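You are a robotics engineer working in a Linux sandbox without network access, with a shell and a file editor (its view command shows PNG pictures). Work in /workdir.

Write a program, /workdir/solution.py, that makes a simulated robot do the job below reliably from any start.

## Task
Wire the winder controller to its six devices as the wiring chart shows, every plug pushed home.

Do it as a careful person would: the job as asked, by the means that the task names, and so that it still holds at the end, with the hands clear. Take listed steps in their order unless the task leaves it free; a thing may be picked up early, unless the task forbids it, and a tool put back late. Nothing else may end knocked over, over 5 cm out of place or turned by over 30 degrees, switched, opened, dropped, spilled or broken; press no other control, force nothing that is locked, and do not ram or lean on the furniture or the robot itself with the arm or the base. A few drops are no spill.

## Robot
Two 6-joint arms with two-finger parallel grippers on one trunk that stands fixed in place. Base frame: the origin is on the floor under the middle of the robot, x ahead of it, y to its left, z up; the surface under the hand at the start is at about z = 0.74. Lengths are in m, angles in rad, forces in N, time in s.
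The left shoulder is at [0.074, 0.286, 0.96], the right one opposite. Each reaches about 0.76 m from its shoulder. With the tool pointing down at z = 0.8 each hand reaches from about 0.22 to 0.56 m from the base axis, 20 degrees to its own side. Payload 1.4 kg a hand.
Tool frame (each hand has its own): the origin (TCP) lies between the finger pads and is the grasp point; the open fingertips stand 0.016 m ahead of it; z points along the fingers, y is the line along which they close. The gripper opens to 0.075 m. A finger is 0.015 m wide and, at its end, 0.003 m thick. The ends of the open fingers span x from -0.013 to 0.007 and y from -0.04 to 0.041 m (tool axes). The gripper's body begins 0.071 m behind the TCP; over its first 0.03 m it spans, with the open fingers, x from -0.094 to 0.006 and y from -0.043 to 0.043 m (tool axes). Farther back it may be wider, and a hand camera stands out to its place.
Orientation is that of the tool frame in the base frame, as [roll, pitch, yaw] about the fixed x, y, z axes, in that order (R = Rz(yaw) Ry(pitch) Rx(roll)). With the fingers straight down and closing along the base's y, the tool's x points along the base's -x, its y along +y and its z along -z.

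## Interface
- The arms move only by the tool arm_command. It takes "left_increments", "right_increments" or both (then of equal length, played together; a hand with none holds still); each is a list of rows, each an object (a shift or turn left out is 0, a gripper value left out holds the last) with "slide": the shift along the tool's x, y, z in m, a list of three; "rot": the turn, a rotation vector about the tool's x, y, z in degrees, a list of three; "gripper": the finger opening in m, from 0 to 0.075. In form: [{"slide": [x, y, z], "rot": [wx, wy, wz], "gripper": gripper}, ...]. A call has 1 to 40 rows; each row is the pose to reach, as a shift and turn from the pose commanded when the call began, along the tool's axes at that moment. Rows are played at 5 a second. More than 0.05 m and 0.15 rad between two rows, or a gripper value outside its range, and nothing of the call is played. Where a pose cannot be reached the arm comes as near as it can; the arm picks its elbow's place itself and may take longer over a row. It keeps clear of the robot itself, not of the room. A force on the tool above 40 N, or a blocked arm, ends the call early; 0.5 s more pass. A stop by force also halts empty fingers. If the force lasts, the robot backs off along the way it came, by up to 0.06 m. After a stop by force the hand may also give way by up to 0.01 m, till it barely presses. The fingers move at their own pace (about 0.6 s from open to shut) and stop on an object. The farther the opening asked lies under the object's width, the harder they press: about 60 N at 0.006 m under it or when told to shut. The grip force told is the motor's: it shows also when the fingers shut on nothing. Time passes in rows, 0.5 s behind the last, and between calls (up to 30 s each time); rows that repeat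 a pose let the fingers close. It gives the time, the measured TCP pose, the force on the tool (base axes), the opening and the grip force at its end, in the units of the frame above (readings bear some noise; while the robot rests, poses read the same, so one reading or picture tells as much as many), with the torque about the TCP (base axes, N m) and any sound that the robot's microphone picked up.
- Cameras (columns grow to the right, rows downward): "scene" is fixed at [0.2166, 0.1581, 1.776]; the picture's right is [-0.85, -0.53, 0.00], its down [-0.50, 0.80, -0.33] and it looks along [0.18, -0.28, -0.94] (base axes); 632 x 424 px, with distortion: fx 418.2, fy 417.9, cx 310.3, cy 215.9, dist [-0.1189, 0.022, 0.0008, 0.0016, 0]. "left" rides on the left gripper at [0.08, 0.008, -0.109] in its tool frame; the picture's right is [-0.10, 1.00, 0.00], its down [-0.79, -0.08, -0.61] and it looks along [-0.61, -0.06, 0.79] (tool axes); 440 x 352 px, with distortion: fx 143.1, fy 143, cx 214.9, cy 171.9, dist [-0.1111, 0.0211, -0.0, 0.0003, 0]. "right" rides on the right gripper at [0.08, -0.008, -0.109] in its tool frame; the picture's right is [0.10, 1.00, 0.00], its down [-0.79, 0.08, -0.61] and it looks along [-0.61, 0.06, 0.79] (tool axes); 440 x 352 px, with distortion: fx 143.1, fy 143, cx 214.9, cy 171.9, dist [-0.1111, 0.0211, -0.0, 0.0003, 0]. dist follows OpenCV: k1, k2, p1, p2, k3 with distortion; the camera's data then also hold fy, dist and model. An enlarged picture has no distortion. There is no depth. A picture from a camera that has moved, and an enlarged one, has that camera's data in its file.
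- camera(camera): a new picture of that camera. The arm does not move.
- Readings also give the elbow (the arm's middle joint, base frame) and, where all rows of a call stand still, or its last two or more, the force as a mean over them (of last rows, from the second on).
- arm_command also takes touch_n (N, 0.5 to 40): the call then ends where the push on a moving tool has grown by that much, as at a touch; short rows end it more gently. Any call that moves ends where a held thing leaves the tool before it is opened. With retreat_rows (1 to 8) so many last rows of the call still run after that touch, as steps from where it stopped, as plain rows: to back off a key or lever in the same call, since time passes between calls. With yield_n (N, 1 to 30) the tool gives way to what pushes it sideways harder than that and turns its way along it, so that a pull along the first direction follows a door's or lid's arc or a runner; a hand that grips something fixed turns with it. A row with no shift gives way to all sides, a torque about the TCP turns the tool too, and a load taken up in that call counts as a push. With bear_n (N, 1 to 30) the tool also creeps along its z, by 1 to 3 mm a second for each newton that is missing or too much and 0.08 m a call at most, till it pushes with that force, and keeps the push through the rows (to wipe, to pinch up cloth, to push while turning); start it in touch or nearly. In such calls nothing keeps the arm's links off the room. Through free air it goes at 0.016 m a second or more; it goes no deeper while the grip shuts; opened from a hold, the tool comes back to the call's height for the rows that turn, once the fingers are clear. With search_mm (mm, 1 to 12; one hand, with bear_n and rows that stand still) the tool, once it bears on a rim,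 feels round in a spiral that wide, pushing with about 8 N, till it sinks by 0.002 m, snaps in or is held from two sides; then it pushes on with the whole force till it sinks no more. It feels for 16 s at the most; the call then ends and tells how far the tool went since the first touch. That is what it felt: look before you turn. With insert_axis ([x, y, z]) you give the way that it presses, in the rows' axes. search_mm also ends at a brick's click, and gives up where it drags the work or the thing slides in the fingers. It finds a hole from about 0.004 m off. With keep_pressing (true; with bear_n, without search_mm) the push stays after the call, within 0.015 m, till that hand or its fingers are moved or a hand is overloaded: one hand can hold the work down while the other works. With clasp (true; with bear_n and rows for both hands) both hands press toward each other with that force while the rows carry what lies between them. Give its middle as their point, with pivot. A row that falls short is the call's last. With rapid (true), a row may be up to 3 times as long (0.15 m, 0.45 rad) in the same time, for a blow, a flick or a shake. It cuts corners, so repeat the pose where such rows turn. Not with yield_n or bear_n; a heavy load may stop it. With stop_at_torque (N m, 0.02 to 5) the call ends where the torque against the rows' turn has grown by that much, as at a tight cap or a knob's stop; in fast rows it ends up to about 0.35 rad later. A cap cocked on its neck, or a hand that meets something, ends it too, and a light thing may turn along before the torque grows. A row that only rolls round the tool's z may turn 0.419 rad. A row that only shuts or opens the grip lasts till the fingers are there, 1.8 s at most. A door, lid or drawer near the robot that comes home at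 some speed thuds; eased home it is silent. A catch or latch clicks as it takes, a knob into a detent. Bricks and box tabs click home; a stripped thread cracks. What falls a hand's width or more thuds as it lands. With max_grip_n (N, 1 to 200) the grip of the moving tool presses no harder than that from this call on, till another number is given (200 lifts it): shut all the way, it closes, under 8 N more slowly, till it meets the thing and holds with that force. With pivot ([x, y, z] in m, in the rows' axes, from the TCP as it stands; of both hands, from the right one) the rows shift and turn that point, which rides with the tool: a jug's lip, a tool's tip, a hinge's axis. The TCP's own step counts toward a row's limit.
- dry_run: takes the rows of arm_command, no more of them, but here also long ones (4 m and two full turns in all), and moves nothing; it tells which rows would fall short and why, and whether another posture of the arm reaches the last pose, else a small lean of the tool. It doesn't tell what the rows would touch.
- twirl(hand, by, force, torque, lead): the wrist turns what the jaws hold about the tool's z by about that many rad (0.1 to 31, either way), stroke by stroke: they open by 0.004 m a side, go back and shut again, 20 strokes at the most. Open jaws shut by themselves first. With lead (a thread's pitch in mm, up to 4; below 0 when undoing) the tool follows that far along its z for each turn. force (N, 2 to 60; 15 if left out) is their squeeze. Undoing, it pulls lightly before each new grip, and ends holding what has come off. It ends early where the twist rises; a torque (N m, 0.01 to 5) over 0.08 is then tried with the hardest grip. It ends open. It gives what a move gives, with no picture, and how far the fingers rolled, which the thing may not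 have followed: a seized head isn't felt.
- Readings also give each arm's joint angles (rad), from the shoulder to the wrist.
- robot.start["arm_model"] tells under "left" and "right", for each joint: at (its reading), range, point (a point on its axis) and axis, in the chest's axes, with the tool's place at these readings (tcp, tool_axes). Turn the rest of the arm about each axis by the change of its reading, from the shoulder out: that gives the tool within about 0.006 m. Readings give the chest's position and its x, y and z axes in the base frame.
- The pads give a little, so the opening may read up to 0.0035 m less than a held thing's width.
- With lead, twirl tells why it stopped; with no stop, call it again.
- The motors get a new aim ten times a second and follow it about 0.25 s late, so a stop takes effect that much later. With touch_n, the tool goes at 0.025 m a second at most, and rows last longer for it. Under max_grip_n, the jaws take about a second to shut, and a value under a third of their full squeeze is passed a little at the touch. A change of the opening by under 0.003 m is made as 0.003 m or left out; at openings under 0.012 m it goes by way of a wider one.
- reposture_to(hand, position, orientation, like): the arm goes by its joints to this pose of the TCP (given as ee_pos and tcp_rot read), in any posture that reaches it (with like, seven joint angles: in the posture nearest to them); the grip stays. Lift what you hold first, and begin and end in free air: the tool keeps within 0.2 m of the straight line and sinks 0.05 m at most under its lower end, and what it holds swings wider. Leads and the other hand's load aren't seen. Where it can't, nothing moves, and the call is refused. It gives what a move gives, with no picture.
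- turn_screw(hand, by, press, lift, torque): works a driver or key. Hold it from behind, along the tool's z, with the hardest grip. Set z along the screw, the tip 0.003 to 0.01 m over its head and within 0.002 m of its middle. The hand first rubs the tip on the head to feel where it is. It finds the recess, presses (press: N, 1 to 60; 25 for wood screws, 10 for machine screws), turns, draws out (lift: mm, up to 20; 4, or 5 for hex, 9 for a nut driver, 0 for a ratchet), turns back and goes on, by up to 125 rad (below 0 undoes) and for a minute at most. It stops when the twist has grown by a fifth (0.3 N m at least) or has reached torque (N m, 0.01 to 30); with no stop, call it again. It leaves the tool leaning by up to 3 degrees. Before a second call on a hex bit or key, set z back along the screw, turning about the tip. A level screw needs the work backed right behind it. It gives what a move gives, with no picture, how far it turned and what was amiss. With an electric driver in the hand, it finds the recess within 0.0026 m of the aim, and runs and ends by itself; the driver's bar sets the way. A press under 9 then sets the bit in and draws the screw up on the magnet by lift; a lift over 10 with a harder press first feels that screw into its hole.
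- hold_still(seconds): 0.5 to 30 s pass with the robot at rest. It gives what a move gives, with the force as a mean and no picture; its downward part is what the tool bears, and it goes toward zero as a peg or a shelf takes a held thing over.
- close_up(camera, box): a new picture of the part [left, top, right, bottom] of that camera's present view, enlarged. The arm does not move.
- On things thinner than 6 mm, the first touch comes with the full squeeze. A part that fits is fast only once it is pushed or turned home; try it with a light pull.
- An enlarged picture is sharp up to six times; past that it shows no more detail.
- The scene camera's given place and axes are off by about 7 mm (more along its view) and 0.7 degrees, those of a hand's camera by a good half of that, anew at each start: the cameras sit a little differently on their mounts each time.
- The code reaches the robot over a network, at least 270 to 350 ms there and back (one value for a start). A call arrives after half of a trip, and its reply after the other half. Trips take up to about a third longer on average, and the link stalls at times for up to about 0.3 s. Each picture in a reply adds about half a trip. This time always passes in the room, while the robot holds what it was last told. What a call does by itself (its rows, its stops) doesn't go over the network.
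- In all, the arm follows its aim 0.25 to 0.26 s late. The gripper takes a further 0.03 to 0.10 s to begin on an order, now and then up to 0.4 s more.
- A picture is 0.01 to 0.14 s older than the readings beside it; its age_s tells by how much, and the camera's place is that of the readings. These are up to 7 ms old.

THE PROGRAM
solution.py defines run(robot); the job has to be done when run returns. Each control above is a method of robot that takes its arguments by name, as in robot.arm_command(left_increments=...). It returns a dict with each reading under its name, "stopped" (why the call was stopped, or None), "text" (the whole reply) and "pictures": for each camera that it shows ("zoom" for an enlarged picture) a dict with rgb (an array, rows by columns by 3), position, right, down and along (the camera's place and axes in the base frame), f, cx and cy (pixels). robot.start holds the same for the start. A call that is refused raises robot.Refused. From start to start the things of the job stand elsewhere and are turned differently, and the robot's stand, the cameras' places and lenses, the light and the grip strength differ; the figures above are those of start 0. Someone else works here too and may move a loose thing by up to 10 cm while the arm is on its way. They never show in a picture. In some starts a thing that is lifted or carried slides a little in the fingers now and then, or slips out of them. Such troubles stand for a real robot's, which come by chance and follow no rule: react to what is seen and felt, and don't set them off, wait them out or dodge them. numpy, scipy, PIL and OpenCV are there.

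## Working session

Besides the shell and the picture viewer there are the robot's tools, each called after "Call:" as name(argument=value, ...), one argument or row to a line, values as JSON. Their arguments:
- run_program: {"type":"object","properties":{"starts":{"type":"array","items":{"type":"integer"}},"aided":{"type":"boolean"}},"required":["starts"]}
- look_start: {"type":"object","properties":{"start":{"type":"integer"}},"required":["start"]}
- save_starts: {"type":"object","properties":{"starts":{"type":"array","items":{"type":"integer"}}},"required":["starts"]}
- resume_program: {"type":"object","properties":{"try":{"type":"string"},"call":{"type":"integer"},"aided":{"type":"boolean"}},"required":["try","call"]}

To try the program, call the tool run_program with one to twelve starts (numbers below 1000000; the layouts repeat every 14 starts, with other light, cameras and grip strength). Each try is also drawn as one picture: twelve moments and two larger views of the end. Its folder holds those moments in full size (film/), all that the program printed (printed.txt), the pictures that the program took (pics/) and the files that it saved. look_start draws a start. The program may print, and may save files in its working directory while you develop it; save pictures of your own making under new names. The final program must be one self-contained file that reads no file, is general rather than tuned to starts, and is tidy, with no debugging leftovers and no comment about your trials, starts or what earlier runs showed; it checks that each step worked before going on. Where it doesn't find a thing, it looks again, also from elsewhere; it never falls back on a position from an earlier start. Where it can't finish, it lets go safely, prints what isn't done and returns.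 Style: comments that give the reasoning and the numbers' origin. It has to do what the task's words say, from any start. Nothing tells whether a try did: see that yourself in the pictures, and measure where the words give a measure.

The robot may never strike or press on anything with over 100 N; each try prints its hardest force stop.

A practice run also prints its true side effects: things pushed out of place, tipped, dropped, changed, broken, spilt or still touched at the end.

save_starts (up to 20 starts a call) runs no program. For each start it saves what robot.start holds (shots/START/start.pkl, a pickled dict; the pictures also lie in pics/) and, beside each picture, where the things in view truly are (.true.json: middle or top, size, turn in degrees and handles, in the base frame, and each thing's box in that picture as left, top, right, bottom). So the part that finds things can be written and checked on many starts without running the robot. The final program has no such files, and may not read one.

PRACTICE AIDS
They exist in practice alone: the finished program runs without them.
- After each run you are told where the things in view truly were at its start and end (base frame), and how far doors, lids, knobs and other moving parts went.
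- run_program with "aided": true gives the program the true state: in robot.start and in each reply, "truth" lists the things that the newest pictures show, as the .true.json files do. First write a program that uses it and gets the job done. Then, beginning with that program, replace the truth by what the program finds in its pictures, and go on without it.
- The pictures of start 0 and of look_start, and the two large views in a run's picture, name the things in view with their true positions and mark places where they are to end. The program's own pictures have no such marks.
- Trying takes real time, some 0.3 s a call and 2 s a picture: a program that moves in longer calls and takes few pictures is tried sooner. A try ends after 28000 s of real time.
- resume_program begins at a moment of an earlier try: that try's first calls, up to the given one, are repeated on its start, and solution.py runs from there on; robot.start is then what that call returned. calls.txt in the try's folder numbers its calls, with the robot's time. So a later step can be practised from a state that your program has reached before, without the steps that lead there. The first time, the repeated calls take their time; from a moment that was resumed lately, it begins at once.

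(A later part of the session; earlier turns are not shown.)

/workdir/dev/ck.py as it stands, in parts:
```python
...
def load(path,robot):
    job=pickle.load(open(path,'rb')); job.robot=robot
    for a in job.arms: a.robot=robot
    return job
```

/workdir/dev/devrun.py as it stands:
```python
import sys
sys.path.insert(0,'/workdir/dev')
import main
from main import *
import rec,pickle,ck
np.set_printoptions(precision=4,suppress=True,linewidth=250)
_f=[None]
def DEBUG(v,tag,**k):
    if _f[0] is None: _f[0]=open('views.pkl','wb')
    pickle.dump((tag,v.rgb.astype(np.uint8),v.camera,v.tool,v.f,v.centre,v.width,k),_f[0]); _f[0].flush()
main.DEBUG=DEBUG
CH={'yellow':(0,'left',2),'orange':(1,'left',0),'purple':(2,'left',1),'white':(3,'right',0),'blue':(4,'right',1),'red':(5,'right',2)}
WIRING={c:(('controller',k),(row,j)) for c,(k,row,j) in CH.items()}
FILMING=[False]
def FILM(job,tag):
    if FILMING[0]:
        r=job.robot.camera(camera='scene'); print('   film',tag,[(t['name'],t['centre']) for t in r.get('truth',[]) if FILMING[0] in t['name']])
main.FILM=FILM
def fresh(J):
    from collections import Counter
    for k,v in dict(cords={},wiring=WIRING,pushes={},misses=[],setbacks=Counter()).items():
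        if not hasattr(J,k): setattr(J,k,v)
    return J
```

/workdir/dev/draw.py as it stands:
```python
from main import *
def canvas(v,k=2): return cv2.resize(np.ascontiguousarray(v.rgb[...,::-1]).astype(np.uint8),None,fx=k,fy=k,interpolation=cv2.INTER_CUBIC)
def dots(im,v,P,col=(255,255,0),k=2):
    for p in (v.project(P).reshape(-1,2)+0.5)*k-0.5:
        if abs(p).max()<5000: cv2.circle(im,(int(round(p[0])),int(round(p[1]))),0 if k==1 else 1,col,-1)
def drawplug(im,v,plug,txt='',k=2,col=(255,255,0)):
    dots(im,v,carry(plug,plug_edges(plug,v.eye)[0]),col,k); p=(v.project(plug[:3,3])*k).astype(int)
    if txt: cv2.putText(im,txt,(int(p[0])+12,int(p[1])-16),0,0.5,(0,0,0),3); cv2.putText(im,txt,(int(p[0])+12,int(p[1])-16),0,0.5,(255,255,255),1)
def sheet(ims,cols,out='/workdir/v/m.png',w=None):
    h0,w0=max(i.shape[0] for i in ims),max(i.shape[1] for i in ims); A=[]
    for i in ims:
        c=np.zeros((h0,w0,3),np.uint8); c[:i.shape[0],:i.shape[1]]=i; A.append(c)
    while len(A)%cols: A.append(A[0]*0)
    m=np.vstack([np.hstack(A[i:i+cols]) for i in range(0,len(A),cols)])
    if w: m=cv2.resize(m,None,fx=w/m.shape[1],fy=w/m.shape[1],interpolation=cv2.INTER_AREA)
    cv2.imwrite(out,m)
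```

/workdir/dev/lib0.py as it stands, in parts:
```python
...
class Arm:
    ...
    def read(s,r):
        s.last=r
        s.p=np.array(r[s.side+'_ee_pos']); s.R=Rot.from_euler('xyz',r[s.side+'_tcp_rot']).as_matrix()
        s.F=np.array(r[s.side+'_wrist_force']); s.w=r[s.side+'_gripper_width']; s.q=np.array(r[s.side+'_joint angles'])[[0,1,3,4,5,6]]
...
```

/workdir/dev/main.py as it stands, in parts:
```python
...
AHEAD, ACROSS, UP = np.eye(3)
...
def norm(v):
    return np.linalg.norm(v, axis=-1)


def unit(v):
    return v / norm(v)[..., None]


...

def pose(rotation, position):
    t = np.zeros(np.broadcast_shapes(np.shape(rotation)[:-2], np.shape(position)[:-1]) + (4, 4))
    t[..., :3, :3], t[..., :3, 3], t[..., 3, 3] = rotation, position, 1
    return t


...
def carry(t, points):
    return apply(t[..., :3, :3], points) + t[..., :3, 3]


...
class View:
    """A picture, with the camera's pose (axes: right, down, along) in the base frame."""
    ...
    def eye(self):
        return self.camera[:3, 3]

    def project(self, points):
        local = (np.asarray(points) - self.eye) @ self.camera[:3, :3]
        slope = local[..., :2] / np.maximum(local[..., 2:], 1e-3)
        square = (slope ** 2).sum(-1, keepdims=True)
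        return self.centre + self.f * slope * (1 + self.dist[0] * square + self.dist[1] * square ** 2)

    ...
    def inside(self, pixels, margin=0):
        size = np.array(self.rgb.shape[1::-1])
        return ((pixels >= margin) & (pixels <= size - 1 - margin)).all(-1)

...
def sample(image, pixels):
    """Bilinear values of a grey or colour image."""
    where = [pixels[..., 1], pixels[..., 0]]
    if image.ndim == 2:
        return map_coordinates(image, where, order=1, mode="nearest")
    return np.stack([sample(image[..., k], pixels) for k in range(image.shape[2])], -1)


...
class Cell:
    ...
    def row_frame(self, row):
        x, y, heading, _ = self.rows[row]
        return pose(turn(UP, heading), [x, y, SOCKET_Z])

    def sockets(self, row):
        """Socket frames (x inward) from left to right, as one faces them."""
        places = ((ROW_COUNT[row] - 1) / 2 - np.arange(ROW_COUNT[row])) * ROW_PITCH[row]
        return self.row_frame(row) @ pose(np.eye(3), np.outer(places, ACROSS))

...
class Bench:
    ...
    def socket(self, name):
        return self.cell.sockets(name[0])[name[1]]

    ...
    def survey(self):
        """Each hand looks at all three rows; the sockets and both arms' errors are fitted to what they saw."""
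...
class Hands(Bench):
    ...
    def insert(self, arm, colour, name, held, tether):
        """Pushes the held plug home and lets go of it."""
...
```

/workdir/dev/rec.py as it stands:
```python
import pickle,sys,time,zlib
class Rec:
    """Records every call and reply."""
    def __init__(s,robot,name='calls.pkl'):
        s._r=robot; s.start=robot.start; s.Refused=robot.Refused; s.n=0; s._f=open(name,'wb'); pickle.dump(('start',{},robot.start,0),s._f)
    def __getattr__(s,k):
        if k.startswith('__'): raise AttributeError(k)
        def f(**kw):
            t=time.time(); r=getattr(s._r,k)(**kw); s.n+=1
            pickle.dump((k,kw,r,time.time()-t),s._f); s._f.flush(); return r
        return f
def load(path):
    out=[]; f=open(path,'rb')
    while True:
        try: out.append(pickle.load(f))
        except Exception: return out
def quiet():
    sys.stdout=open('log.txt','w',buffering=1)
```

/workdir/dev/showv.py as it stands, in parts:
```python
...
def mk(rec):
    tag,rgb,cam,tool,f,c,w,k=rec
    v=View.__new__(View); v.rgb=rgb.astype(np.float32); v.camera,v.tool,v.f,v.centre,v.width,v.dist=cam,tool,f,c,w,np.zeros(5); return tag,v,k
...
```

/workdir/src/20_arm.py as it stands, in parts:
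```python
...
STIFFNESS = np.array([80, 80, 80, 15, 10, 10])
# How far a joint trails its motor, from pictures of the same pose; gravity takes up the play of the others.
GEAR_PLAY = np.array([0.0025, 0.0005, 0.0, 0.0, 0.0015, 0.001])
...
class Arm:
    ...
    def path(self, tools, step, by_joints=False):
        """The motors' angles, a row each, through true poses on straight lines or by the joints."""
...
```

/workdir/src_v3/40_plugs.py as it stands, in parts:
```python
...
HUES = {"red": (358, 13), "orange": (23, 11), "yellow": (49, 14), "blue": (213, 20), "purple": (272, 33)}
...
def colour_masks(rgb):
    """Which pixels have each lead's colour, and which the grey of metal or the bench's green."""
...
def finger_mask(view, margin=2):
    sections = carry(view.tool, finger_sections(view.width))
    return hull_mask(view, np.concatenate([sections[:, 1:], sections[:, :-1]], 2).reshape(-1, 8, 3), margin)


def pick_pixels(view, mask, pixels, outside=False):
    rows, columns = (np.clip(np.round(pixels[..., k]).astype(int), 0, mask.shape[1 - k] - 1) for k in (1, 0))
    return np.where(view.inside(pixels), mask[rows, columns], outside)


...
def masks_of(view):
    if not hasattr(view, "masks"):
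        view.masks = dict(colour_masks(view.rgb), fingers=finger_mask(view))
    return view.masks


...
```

View /workdir/v/m.png

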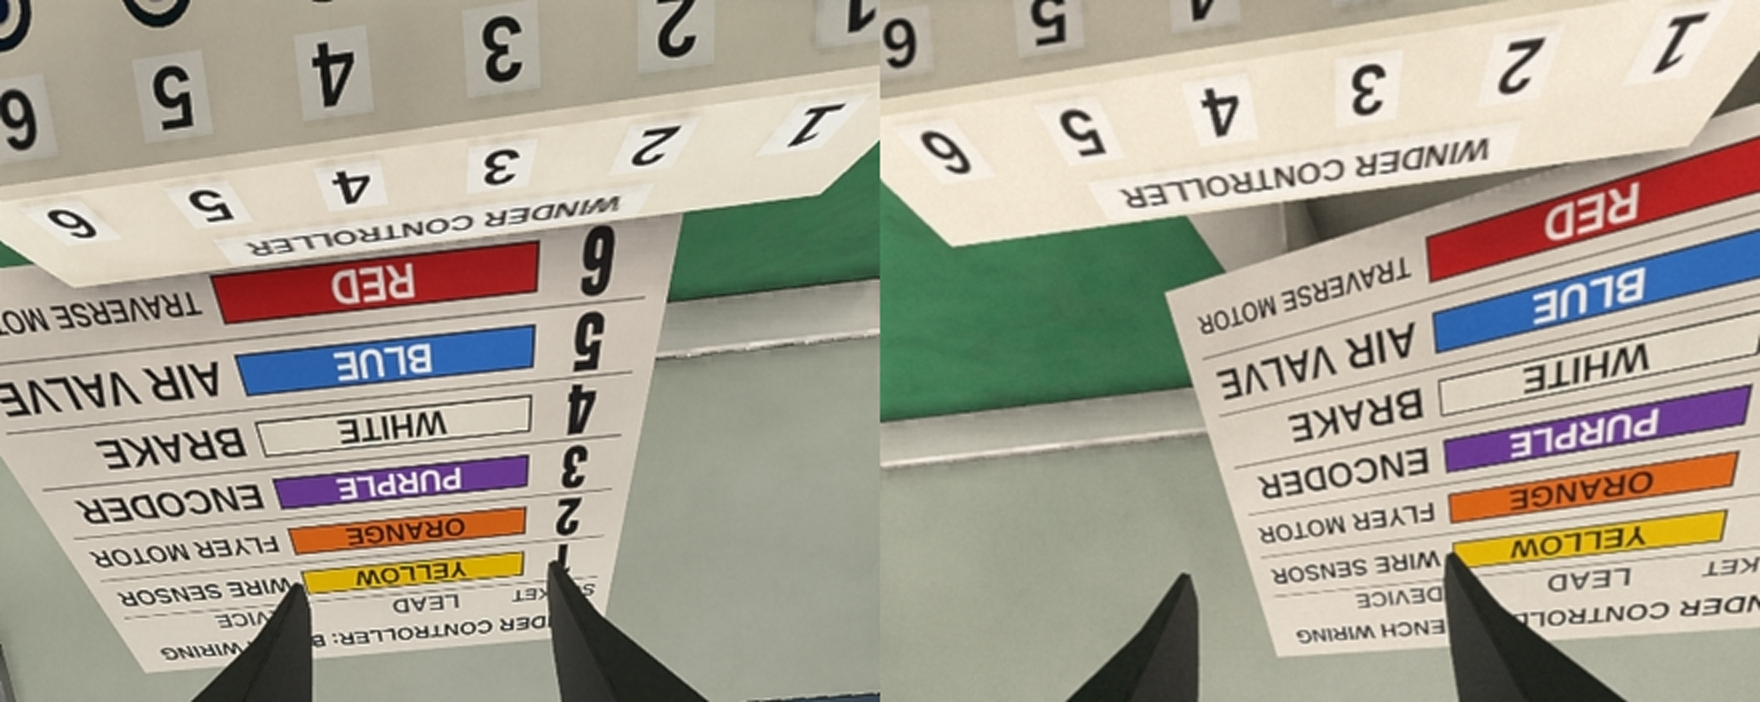

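```bash
cd /workdir; python3 - <<'E'
import cv2,numpy as np,pickle
ims=[]
for k in range(14):
    s=pickle.load(open(f'shots/{k}/start.pkl','rb')); p=s['pictures']['scene']; im=p['rgb'][...,::-1].copy(); print(k,np.round(p['position'],2),np.round(p['along'],2),round(p['f']),im.shape)
    im=cv2.resize(im,(632,424)); cv2.putText(im,str(k),(5,25),0,0.9,(255,255,0),2); ims.append(im)
ims.append(0*ims[0])
cv2.imwrite('v/m.png',np.vstack([np.hstack(ims[i:i+3]) for i in range(0,15,3)]))
E
```

```text
0 [0.22 0.16 1.78] [ 0.18 -0.28 -0.94] 418 (424, 632, 3)
1 [ 0.19 -0.31  1.79] [ 0.23  0.25 -0.94] 433 (424, 632, 3)
2 [0.02 0.1  1.81] [ 0.4  -0.06 -0.91] 496 (424, 632, 3)
3 [0.41 0.64 1.49] [-0.03 -0.7  -0.71] 411 (424, 632, 3)
4 [ 0.22 -0.75  1.47] [ 0.25  0.69 -0.68] 424 (424, 632, 3)
5 [-0.49  0.91  1.89] [ 0.54 -0.57 -0.62] 521 (424, 632, 3)
6 [ 0.15 -1.02  1.7 ] [ 0.12  0.72 -0.69] 521 (424, 632, 3)
7 [ 0.22 -0.66  1.58] [ 0.18  0.55 -0.82] 446 (424, 632, 3)
8 [ 0.13 -0.2   2.2 ] [ 0.15  0.13 -0.98] 463 (424, 632, 3)
9 [ 0.21 -1.02  1.77] [ 0.09  0.69 -0.72] 521 (424, 632, 3)
10 [-0.12 -0.25  2.1 ] [ 0.36  0.1  -0.93] 521 (424, 632, 3)
11 [ 0.05 -0.19  2.15] [ 0.28  0.16 -0.94] 521 (424, 632, 3)
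12 [0.18 0.89 1.67] [ 0.13 -0.73 -0.67] 521 (424, 632, 3)
13 [ 0.13 -0.29  1.76] [ 0.24  0.11 -0.97] 370 (424, 632, 3)
```

View /workdir/v/m.png

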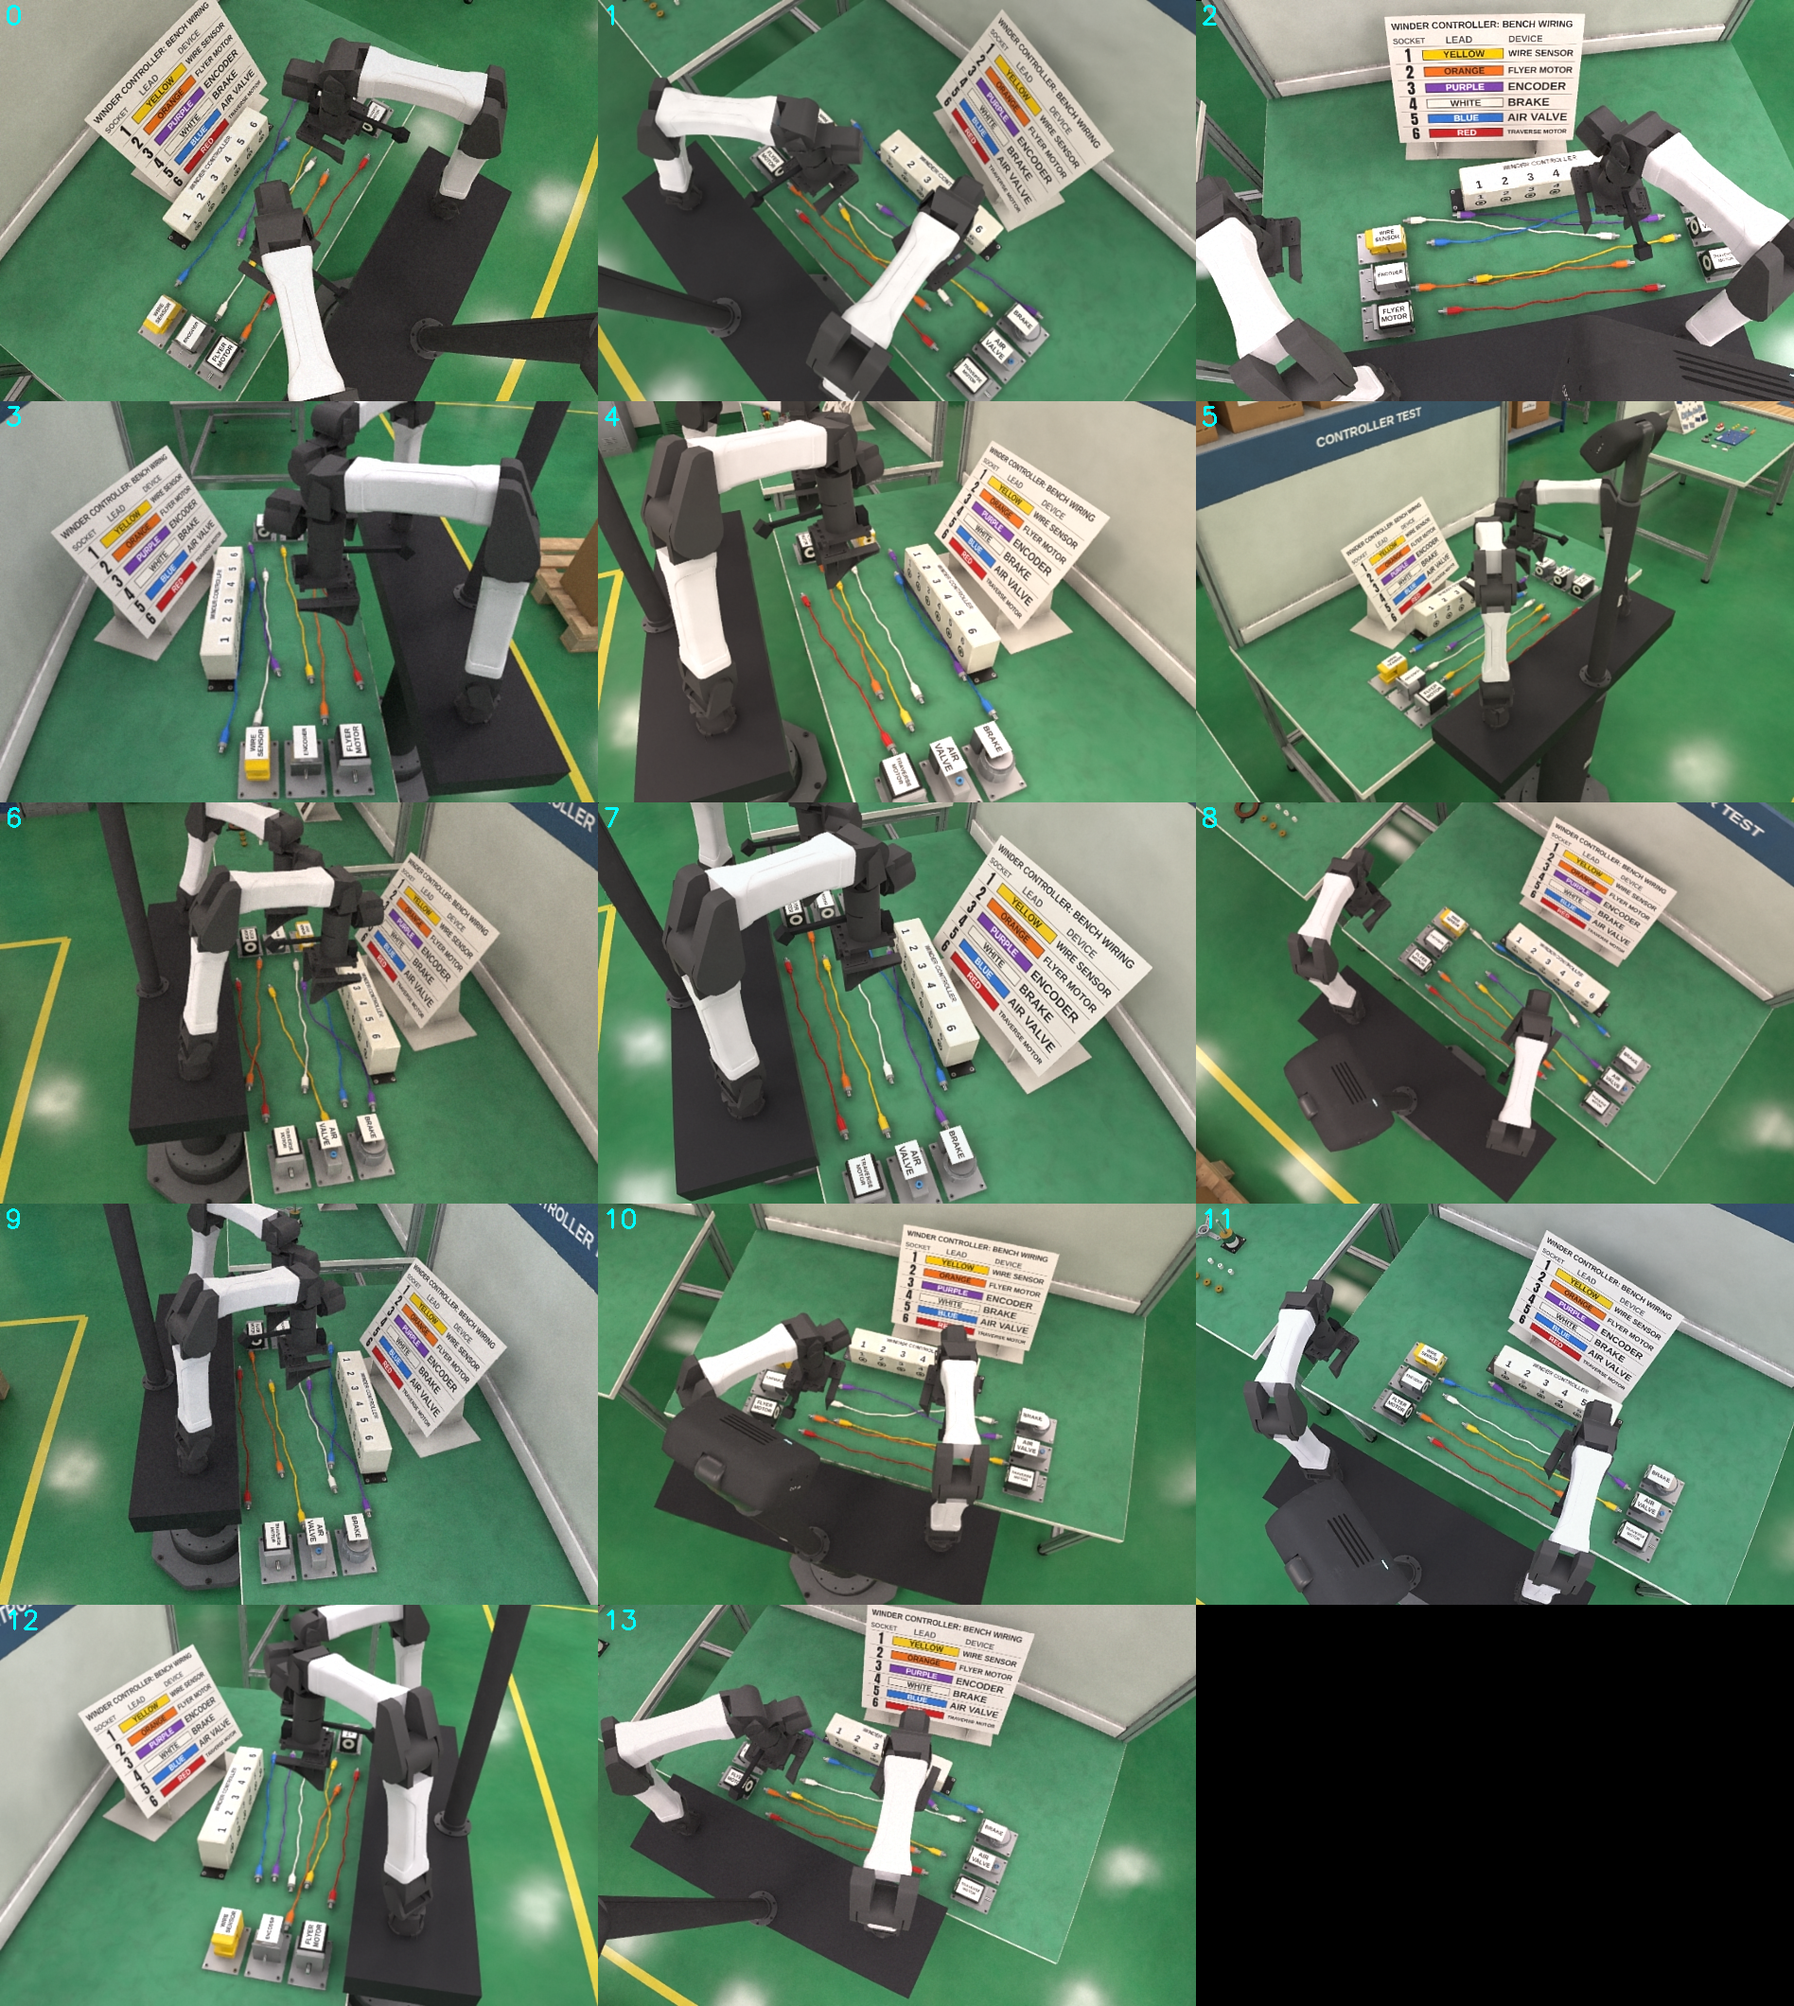

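```bash
cd /workdir; cat > dev/t43.py <<'E'
import sys; sys.path.insert(0,'/workdir/dev')
from devrun import *
from showv import mk
rows=[]
for run in ('020_start0','020_start5'):
    V=rec.load(f'runs/{run}/views.pkl'); J=ck.load(f'runs/{run}/survey.ck',None)
    for i,row in ((2,'right'),(3,'right'),(7,'left'),(8,'left'),(10,None),(11,None)):
        tag,v,k=mk(V[i]); ims=[]
        if row is None: row='left' if v.eye[1]>J.cell.rows['controller'][1] else 'right'
        for S in J.cell.sockets(row):
            c=carry(S,[0.03,0,0.027]); F=J.cell.row_frame('controller')
            up,right=np.mgrid[0.04:-0.04:-0.0004,-0.05:0.05:0.0004]
            P=c+up[...,None]*F[:3,0]-right[...,None]*F[:3,1]
            ims.append(sample(v.rgb,v.project(P)))
        rows.append(np.hstack(ims))
im=np.hstack([np.vstack(rows[:6]),np.vstack(rows[6:])])
cv2.imwrite('v/m.png',im[...,::-1]); print(cv2.__version__)
E
python3 dev/t43.py
```

```text
4.12.0[ WARN:0@1.186] global loadsave.cpp:1063 imwrite_ Unsupported depth image for selected encoder is fallbacked to CV_8U.
```

View /workdir/v/m.png

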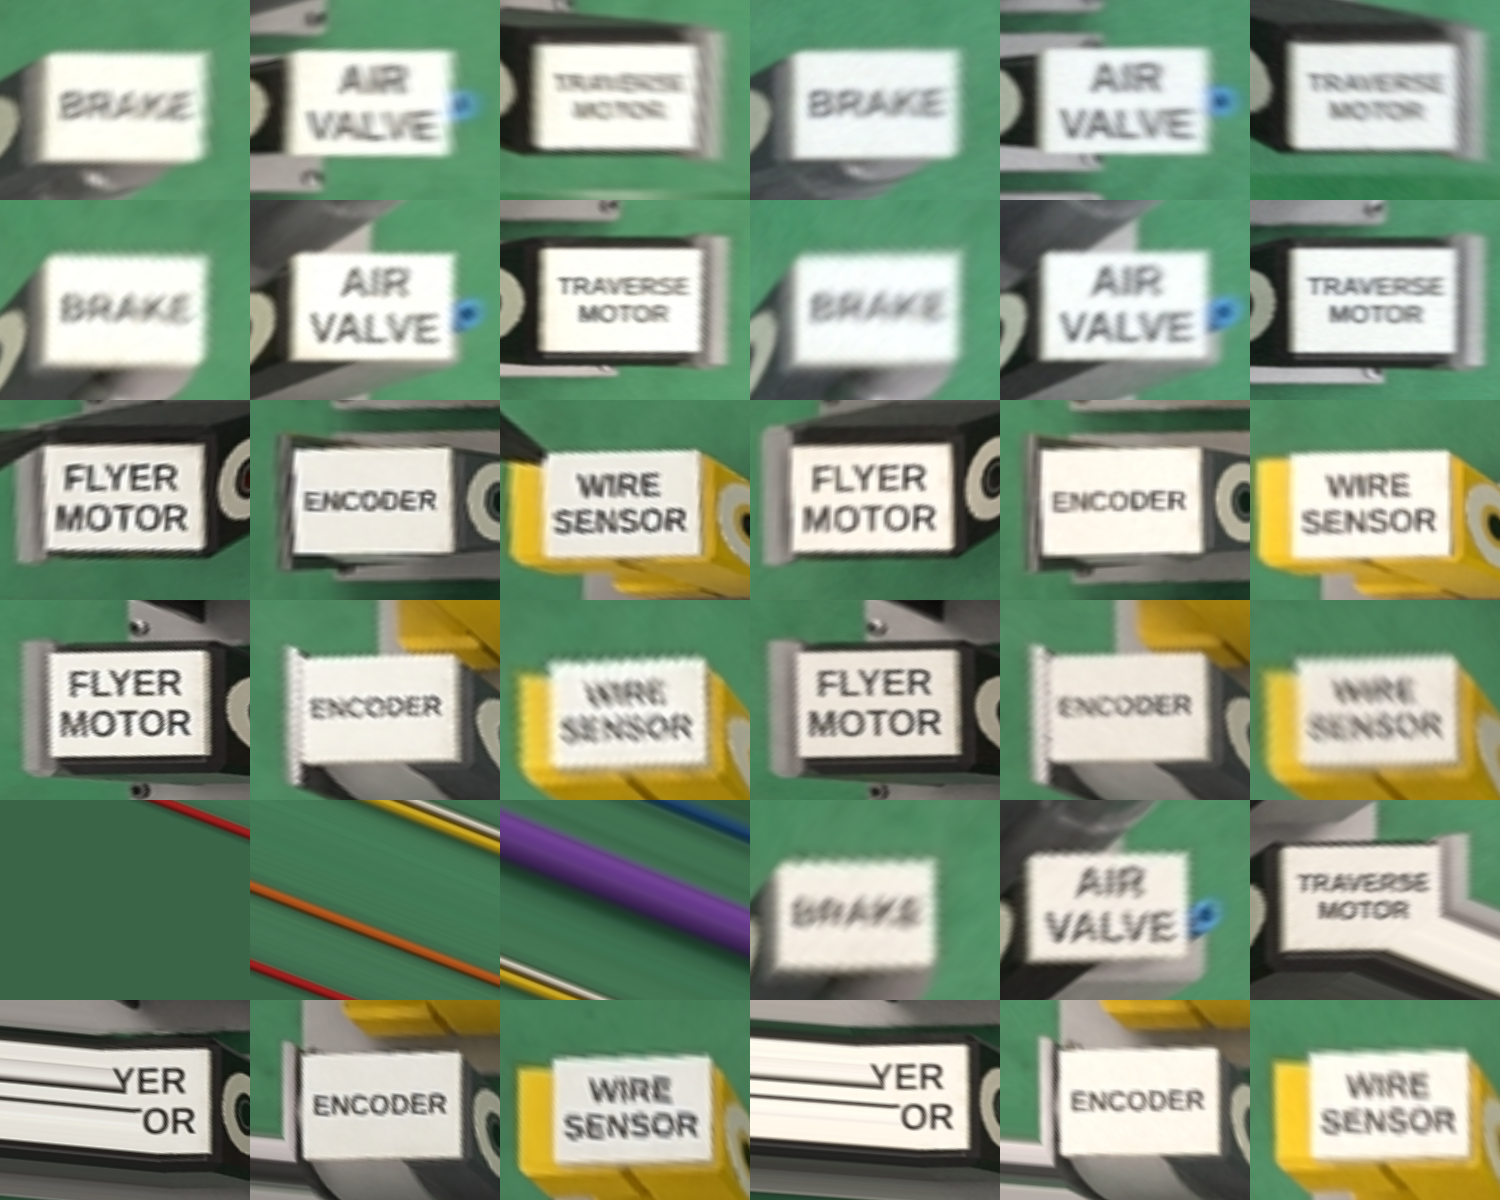

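```bash
cd /workdir; cat > src/47_chart.py <<'E'
# ---- The wiring chart ----------------------------------------------------------------------
# A row of the chart gives a controller socket (1 to 6 from the top), a bar in the lead's colour and a device's
# name. The names are not spelt out here: each is compared with the labels on the devices, which have the same type.
LABEL_MIDDLE, LABEL_SIZE = (0.032, 0.0, 0.027), (0.064, 0.042)     # the card on a device, from its socket


def text_line(grey):
    """The text on a patch of paper, set in one line of a standard size, and its length in letter heights."""
    ink = np.maximum(1 - grey / np.percentile(grey, 85) - 0.05, 0).astype(np.float32)
    amount = ink.mean(1)
    bands = np.flatnonzero(np.diff(np.r_[0, amount > 0.4 * amount.max(), 0])).reshape(-1, 2)
    parts = []
    for top, bottom in bands:
        if bottom - top > 0.6 * np.diff(bands).max():              # thinner bands are rules and edges
            amount = ink[top:bottom].mean(0)
            first, last = np.flatnonzero(amount > 0.3 * amount.max())[[0, -1]]
            word = ink[top:bottom, first:last + 1]
            parts += [np.zeros((16, 7), np.float32), cv2.resize(word, (1 + 16 * word.shape[1] // len(word), 16))]
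    line = np.hstack(parts[1:]) if parts else ink
    return cv2.GaussianBlur(cv2.resize(line, (160, 16), interpolation=cv2.INTER_AREA), (0, 0), 1.5), line.shape[1] / 16


def text_likeness(first, second):
    """Up to 1 for two lines of text: their correlation, less their difference in length."""
    correlation = np.nan_to_num(cv2.matchTemplate(first[0], second[0][:, 3:-3], cv2.TM_CCOEFF_NORMED)).max()
    return correlation - abs(math.log(first[1] / second[1])) / 2


def device_label(view, socket):
    """The text on a device, which reads from the robot's side; None unless the view shows the whole card."""
    step = 0.0004
    size = [round(side / step) for side in LABEL_SIZE]
    down, right = np.mgrid[-0.028:0.028:step, -0.039:0.039:step][..., None]
    rightward = socket[:3, 0] * np.sign(-socket[1, 0])
    pixels = view.project(carry(socket, LABEL_MIDDLE) + right * rightward + down * np.cross(rightward, UP))
    if pick_pixels(view, masks_of(view)["fingers"], pixels[25:-25, 25:-25], outside=True).any():
        return None
    grey = sample(view.rgb.min(2), pixels)
    paper = cv2.morphologyEx(grey, cv2.MORPH_CLOSE, np.ones((15, 15)))
    left, top = cv2.minMaxLoc(cv2.matchTemplate(paper, np.ones(size[::-1], np.float32), cv2.TM_CCORR))[3]
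    return text_line(grey[top + 8:top + size[1] - 8, left + 5:left + size[0] - 5])


def colour_bar(view, colour, rightward):
    """The ends of the largest bar of a colour that has paper all round it, left one first; else None."""
    masks = masks_of(view)
    mask = cv2.morphologyEx(masks[colour].astype(np.uint8), cv2.MORPH_OPEN, np.ones((2, 2)))
    outlines = cv2.findContours(cv2.morphologyEx(mask, cv2.MORPH_CLOSE, np.ones((3, 3))), cv2.RETR_EXTERNAL, cv2.CHAIN_APPROX_SIMPLE)[0]
    for hull in sorted(map(cv2.convexHull, outlines), key=cv2.contourArea, reverse=True)[:6]:
        bar = cv2.fillConvexPoly(0 * mask, hull, 1)
        rim = cv2.dilate(bar, np.ones((7, 7))) > cv2.dilate(bar, np.ones((5, 5)))
        if bar.sum() > 60 and masks["grey"][rim].mean() > 0.6 and view.inside(hull, 1).all():
            pixels = np.argwhere(bar)[:, ::-1]
            spread, axes = np.linalg.eigh(np.cov(pixels.T))
            half = axes[:, 1] * math.sqrt(3 * spread[1]) * np.sign(axes[:, 1] @ rightward)
            return pixels.mean(0) + [-half, half]
    return None


def chart_readings(view, place):
    """Ways to read a view of the chart, which stands near a place: the rows' colours, and their names.

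    The white bar does not stand out from the paper, so it is tried in each of the rows.
    """
    rightward, downward = view.project(place - 0.01 * np.array([ACROSS, unit(UP + AHEAD / 2)])) - view.project(place)
    bars = {colour: colour_bar(view, colour, rightward) for colour in HUES}
    if any(ends is None for ends in bars.values()):
        return
    across = np.mean([ends[1] - ends[0] for ends in bars.values()], 0) @ [[0, 1], [-1, 0]]
    order = sorted(bars, key=lambda colour: bars[colour].mean(0) @ across * (across @ downward))
    # In bar lengths and rows, a name stands from 1.03 to 1.92 and is under 0.8 high.
    strip = np.stack(np.meshgrid(np.linspace(1.03, 1.92, 270), np.linspace(-0.4, 0.4, 48)), -1)
    for white in range(6):
        colours = [*order[:white], "white", *order[white:]]
        ends = np.float32([(end, colours.index(colour)) for colour in order for end in (0, 1)])
        squared = cv2.findHomography(ends, np.concatenate([bars[colour] for colour in order]))[0]
        if squared is not None:
            yield colours, [text_line(sample(view.rgb[..., 1], cv2.perspectiveTransform(strip + (0, row), squared)))
                            for row in range(6)]


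def match_chart(readings, labels):
    """The wiring that fits best (colour -> its two sockets), if it leaves no doubt.

    labels: socket name -> that device's text, from one view or more.
    """
    best, devices = (-math.inf, None), list(labels)
    for colours, names in readings if all(labels.values()) else []:
        likeness = np.array([[max(text_likeness(name, text) for text in labels[device]) for device in devices] for name in names])
        rows, matched = linear_sum_assignment(likeness, maximize=True)
        likeness = likeness[:, matched]
        own = np.diag(likeness)
        # Each name must be like its label, and no two may fit nearly as well the other way round.
        margin = (own + own[:, None] - likeness - likeness.T + np.eye(6)).min()
        print("chart", colours, np.round(own, 2), round(margin, 2))
        wiring = {colour: (("controller", row), devices[device]) for row, (colour, device) in enumerate(zip(colours, matched))}
        best = max(best, (own.sum(), wiring if own.min() > 0.4 and margin > 0.25 else None), key=lambda item: item[0])
    return best[1]


E
python3 - <<'E'
p='/workdir/src/40_plugs.py'; s=open(p).read()
s=s.replace('''        view.masks = dict(colour_masks(view.rgb), fingers=finger_mask(view))
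''','''        view.masks = dict(colour_masks(view.rgb), fingers=finger_mask(view) if hasattr(view, "tool") else None)
''')
open(p,'w').write(s)
E
sh dev/build.sh; cat > dev/t44.py <<'E'
import sys; sys.path.insert(0,'/workdir/dev')
from devrun import *
from showv import mk
L=[]
for run in ('020_start0','020_start5'):
    V=rec.load(f'runs/{run}/views.pkl'); J=ck.load(f'runs/{run}/survey.ck',None)
    views=[mk(v)[1] for v in V[:9]]
    labels={(row,k):[t for v in views if norm(v.eye-S[:3,3])<0.4 and (t:=device_label(v,S))] for row in ('left','right') for k,S in enumerate(J.cell.sockets(row))}
    print({k:[round(t[1],1) for t in v] for k,v in labels.items()}); L.append(labels)
ims=[np.hstack([t[0]/t[0].max() for t in (v*4)[:4]]) for l in L for v in l.values()]
for k in range(14):
    s=pickle.load(open(f'shots/{k}/start.pkl','rb')); v=View(s['pictures']['scene'])
    R=list(chart_readings(v,np.array([0.72,-0.05,0.9]))); print(k,len(R))
    import io,contextlib
    b=io.StringIO()
    with contextlib.redirect_stdout(b): w=match_chart(R,L[k%2])
    print('   ',w==WIRING if w else None,b.getvalue().split('\n')[3:4])
    if R: ims.append(np.hstack([t[0]/t[0].max() for t in R[3][1][2:]]))
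cv2.imwrite('v/m.png',cv2.resize(255-255*np.vstack([np.pad(i,((2,2),(0,0))) for i in ims]),None,fx=2,fy=2).astype(np.uint8))
E
python3 dev/t44.py
```

```text
{('left', 0): [11.2, 12.2, 5.1], ('left', 1): [7.7, 6.6, 6.6], ('left', 2): [10.8, 12.4], ('right', 0): [4.9, 5.1], ('right', 1): [8.1, 7.4], ('right', 2): [16.4, 13.8]}
{('left', 0): [10.1, 5.2], ('left', 1): [6.6, 6.6], ('left', 2): [10.0, 10.9], ('right', 0): [5.2, 5.2], ('right', 1): [7.8, 7.6], ('right', 2): [14.7, 13.7]}
0 6
    None ["chart ['orange', 'purple', 'blue', 'white', 'red', 'yellow'] [ 0.32  0.16  0.14  0.23 -0.32 -0.48] 0.04"]
1 6
    None ["chart ['yellow', 'orange', 'purple', 'white', 'blue', 'red'] [ 0.16  0.24 -0.03  0.12  0.27 -0.  ] 0.03"]
2 6
    None ["chart ['orange', 'purple', 'blue', 'white', 'red', 'yellow'] [-0.16  0.15  0.08  0.01  0.02  0.04] 0.11"]
3 6
    None ["chart ['orange', 'purple', 'blue', 'white', 'red', 'yellow'] [ 0.12 -0.25  0.08  0.2  -0.11 -0.24] 0.0"]
4 6
    None ["chart ['yellow', 'orange', 'purple', 'white', 'blue', 'red'] [0.47 0.38 0.22 0.63 0.31 0.12] 0.03"]
5 6
    None ["chart ['orange', 'purple', 'blue', 'white', 'red', 'yellow'] [-0.19 -0.64 -0.3   0.2  -0.14  0.1 ] 0.0"]
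6 6
    None ["chart ['yellow', 'orange', 'purple', 'white', 'blue', 'red'] [0.23 0.37 0.27 0.54 0.2  0.12] 0.27"]
7 6
    None ["chart ['yellow', 'orange', 'purple', 'white', 'blue', 'red'] [ 0.09  0.06  0.06  0.61  0.17 -0.2 ] 0.08"]
8 6
    None ["chart ['yellow', 'orange', 'purple', 'white', 'blue', 'red'] [ 0.44  0.33  0.1   0.61 -0.08  0.43] 0.17"]
9 6
    True ["chart ['yellow', 'orange', 'purple', 'white', 'blue', 'red'] [0.67 0.75 0.72 0.73 0.82 0.45] 1.0"]
10 6
    None ["chart ['yellow', 'orange', 'purple', 'white', 'blue', 'red'] [ 0.14  0.05 -0.05 -0.06  0.21  0.25] 0.01"]
11 6
    True ["chart ['yellow', 'orange', 'purple', 'white', 'blue', 'red'] [0.74 0.84 0.74 0.74 0.83 0.64] 1.0"]
12 6
    None ["chart ['orange', 'purple', 'blue', 'white', 'red', 'yellow'] [-0.33 -0.08  0.03 -0.07  0.2  -0.05] 0.1"]
13 6
    None ["chart ['yellow', 'orange', 'purple', 'white', 'blue', 'red'] [ 0.09 -0.11  0.33  0.28  0.07  0.17] 0.13"]
```

View /workdir/v/m.png

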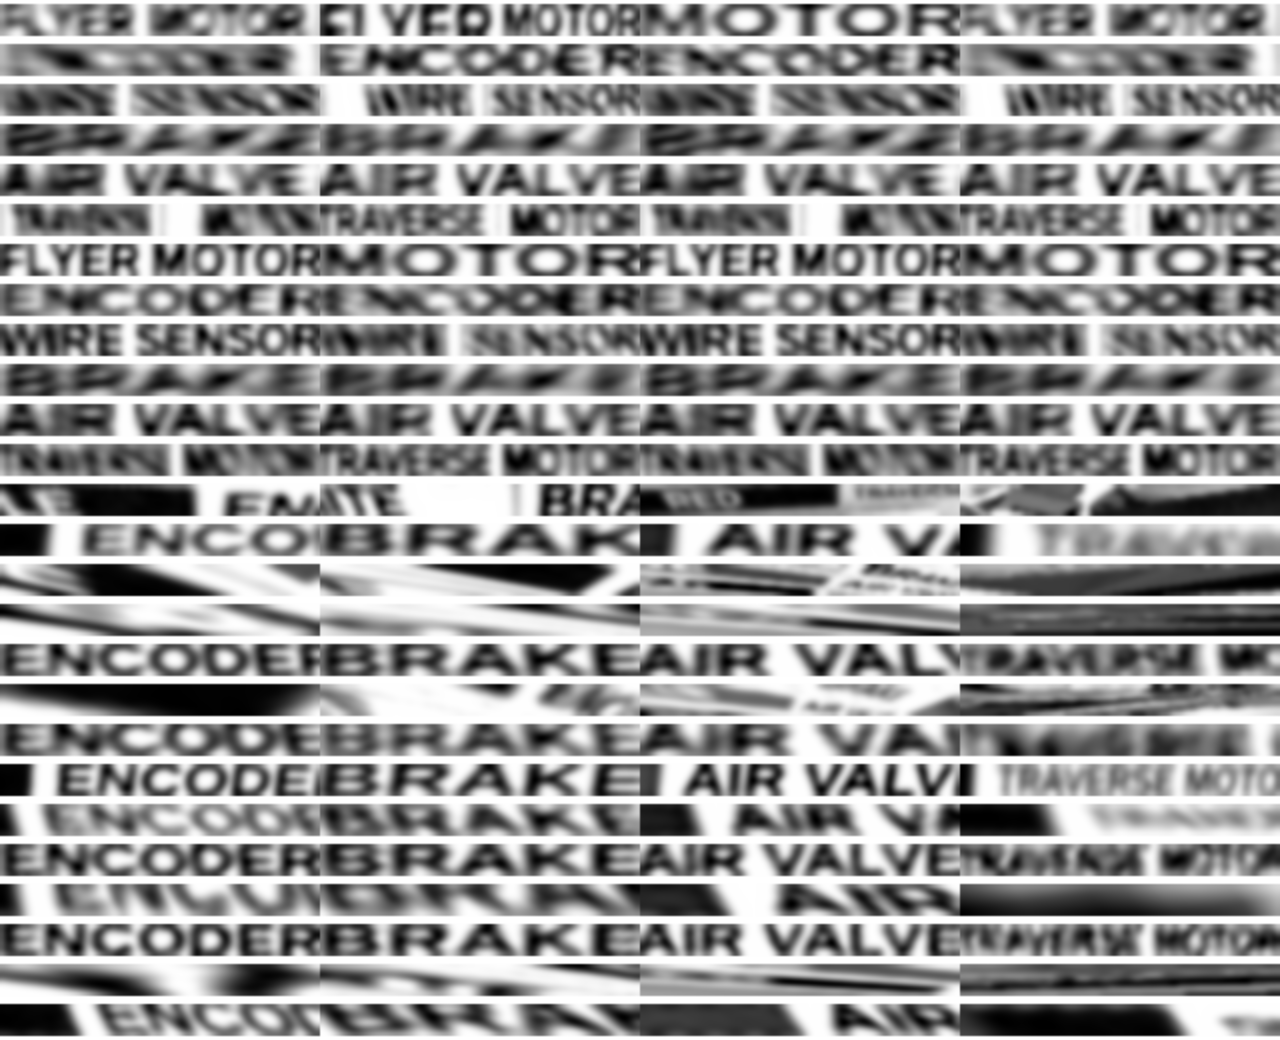

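```bash
cd /workdir; python3 - <<'E'
import sys; sys.path.insert(0,'/workdir/dev')
from devrun import *
rows=[]
for run in ('020_start0','020_start5'):
    V=[v for v in rec.load(f'runs/{run}/views.pkl') if v[0]=='inspect']
    rows.append(np.hstack([cv2.resize(v[1][::-1,::-1],(440,351)) for v in V]))
cv2.imwrite('v/m.png',cv2.resize(np.vstack(rows),None,fx=1.1,fy=1.1,interpolation=cv2.INTER_CUBIC)[...,::-1])
E
```

```text
(no output)
```

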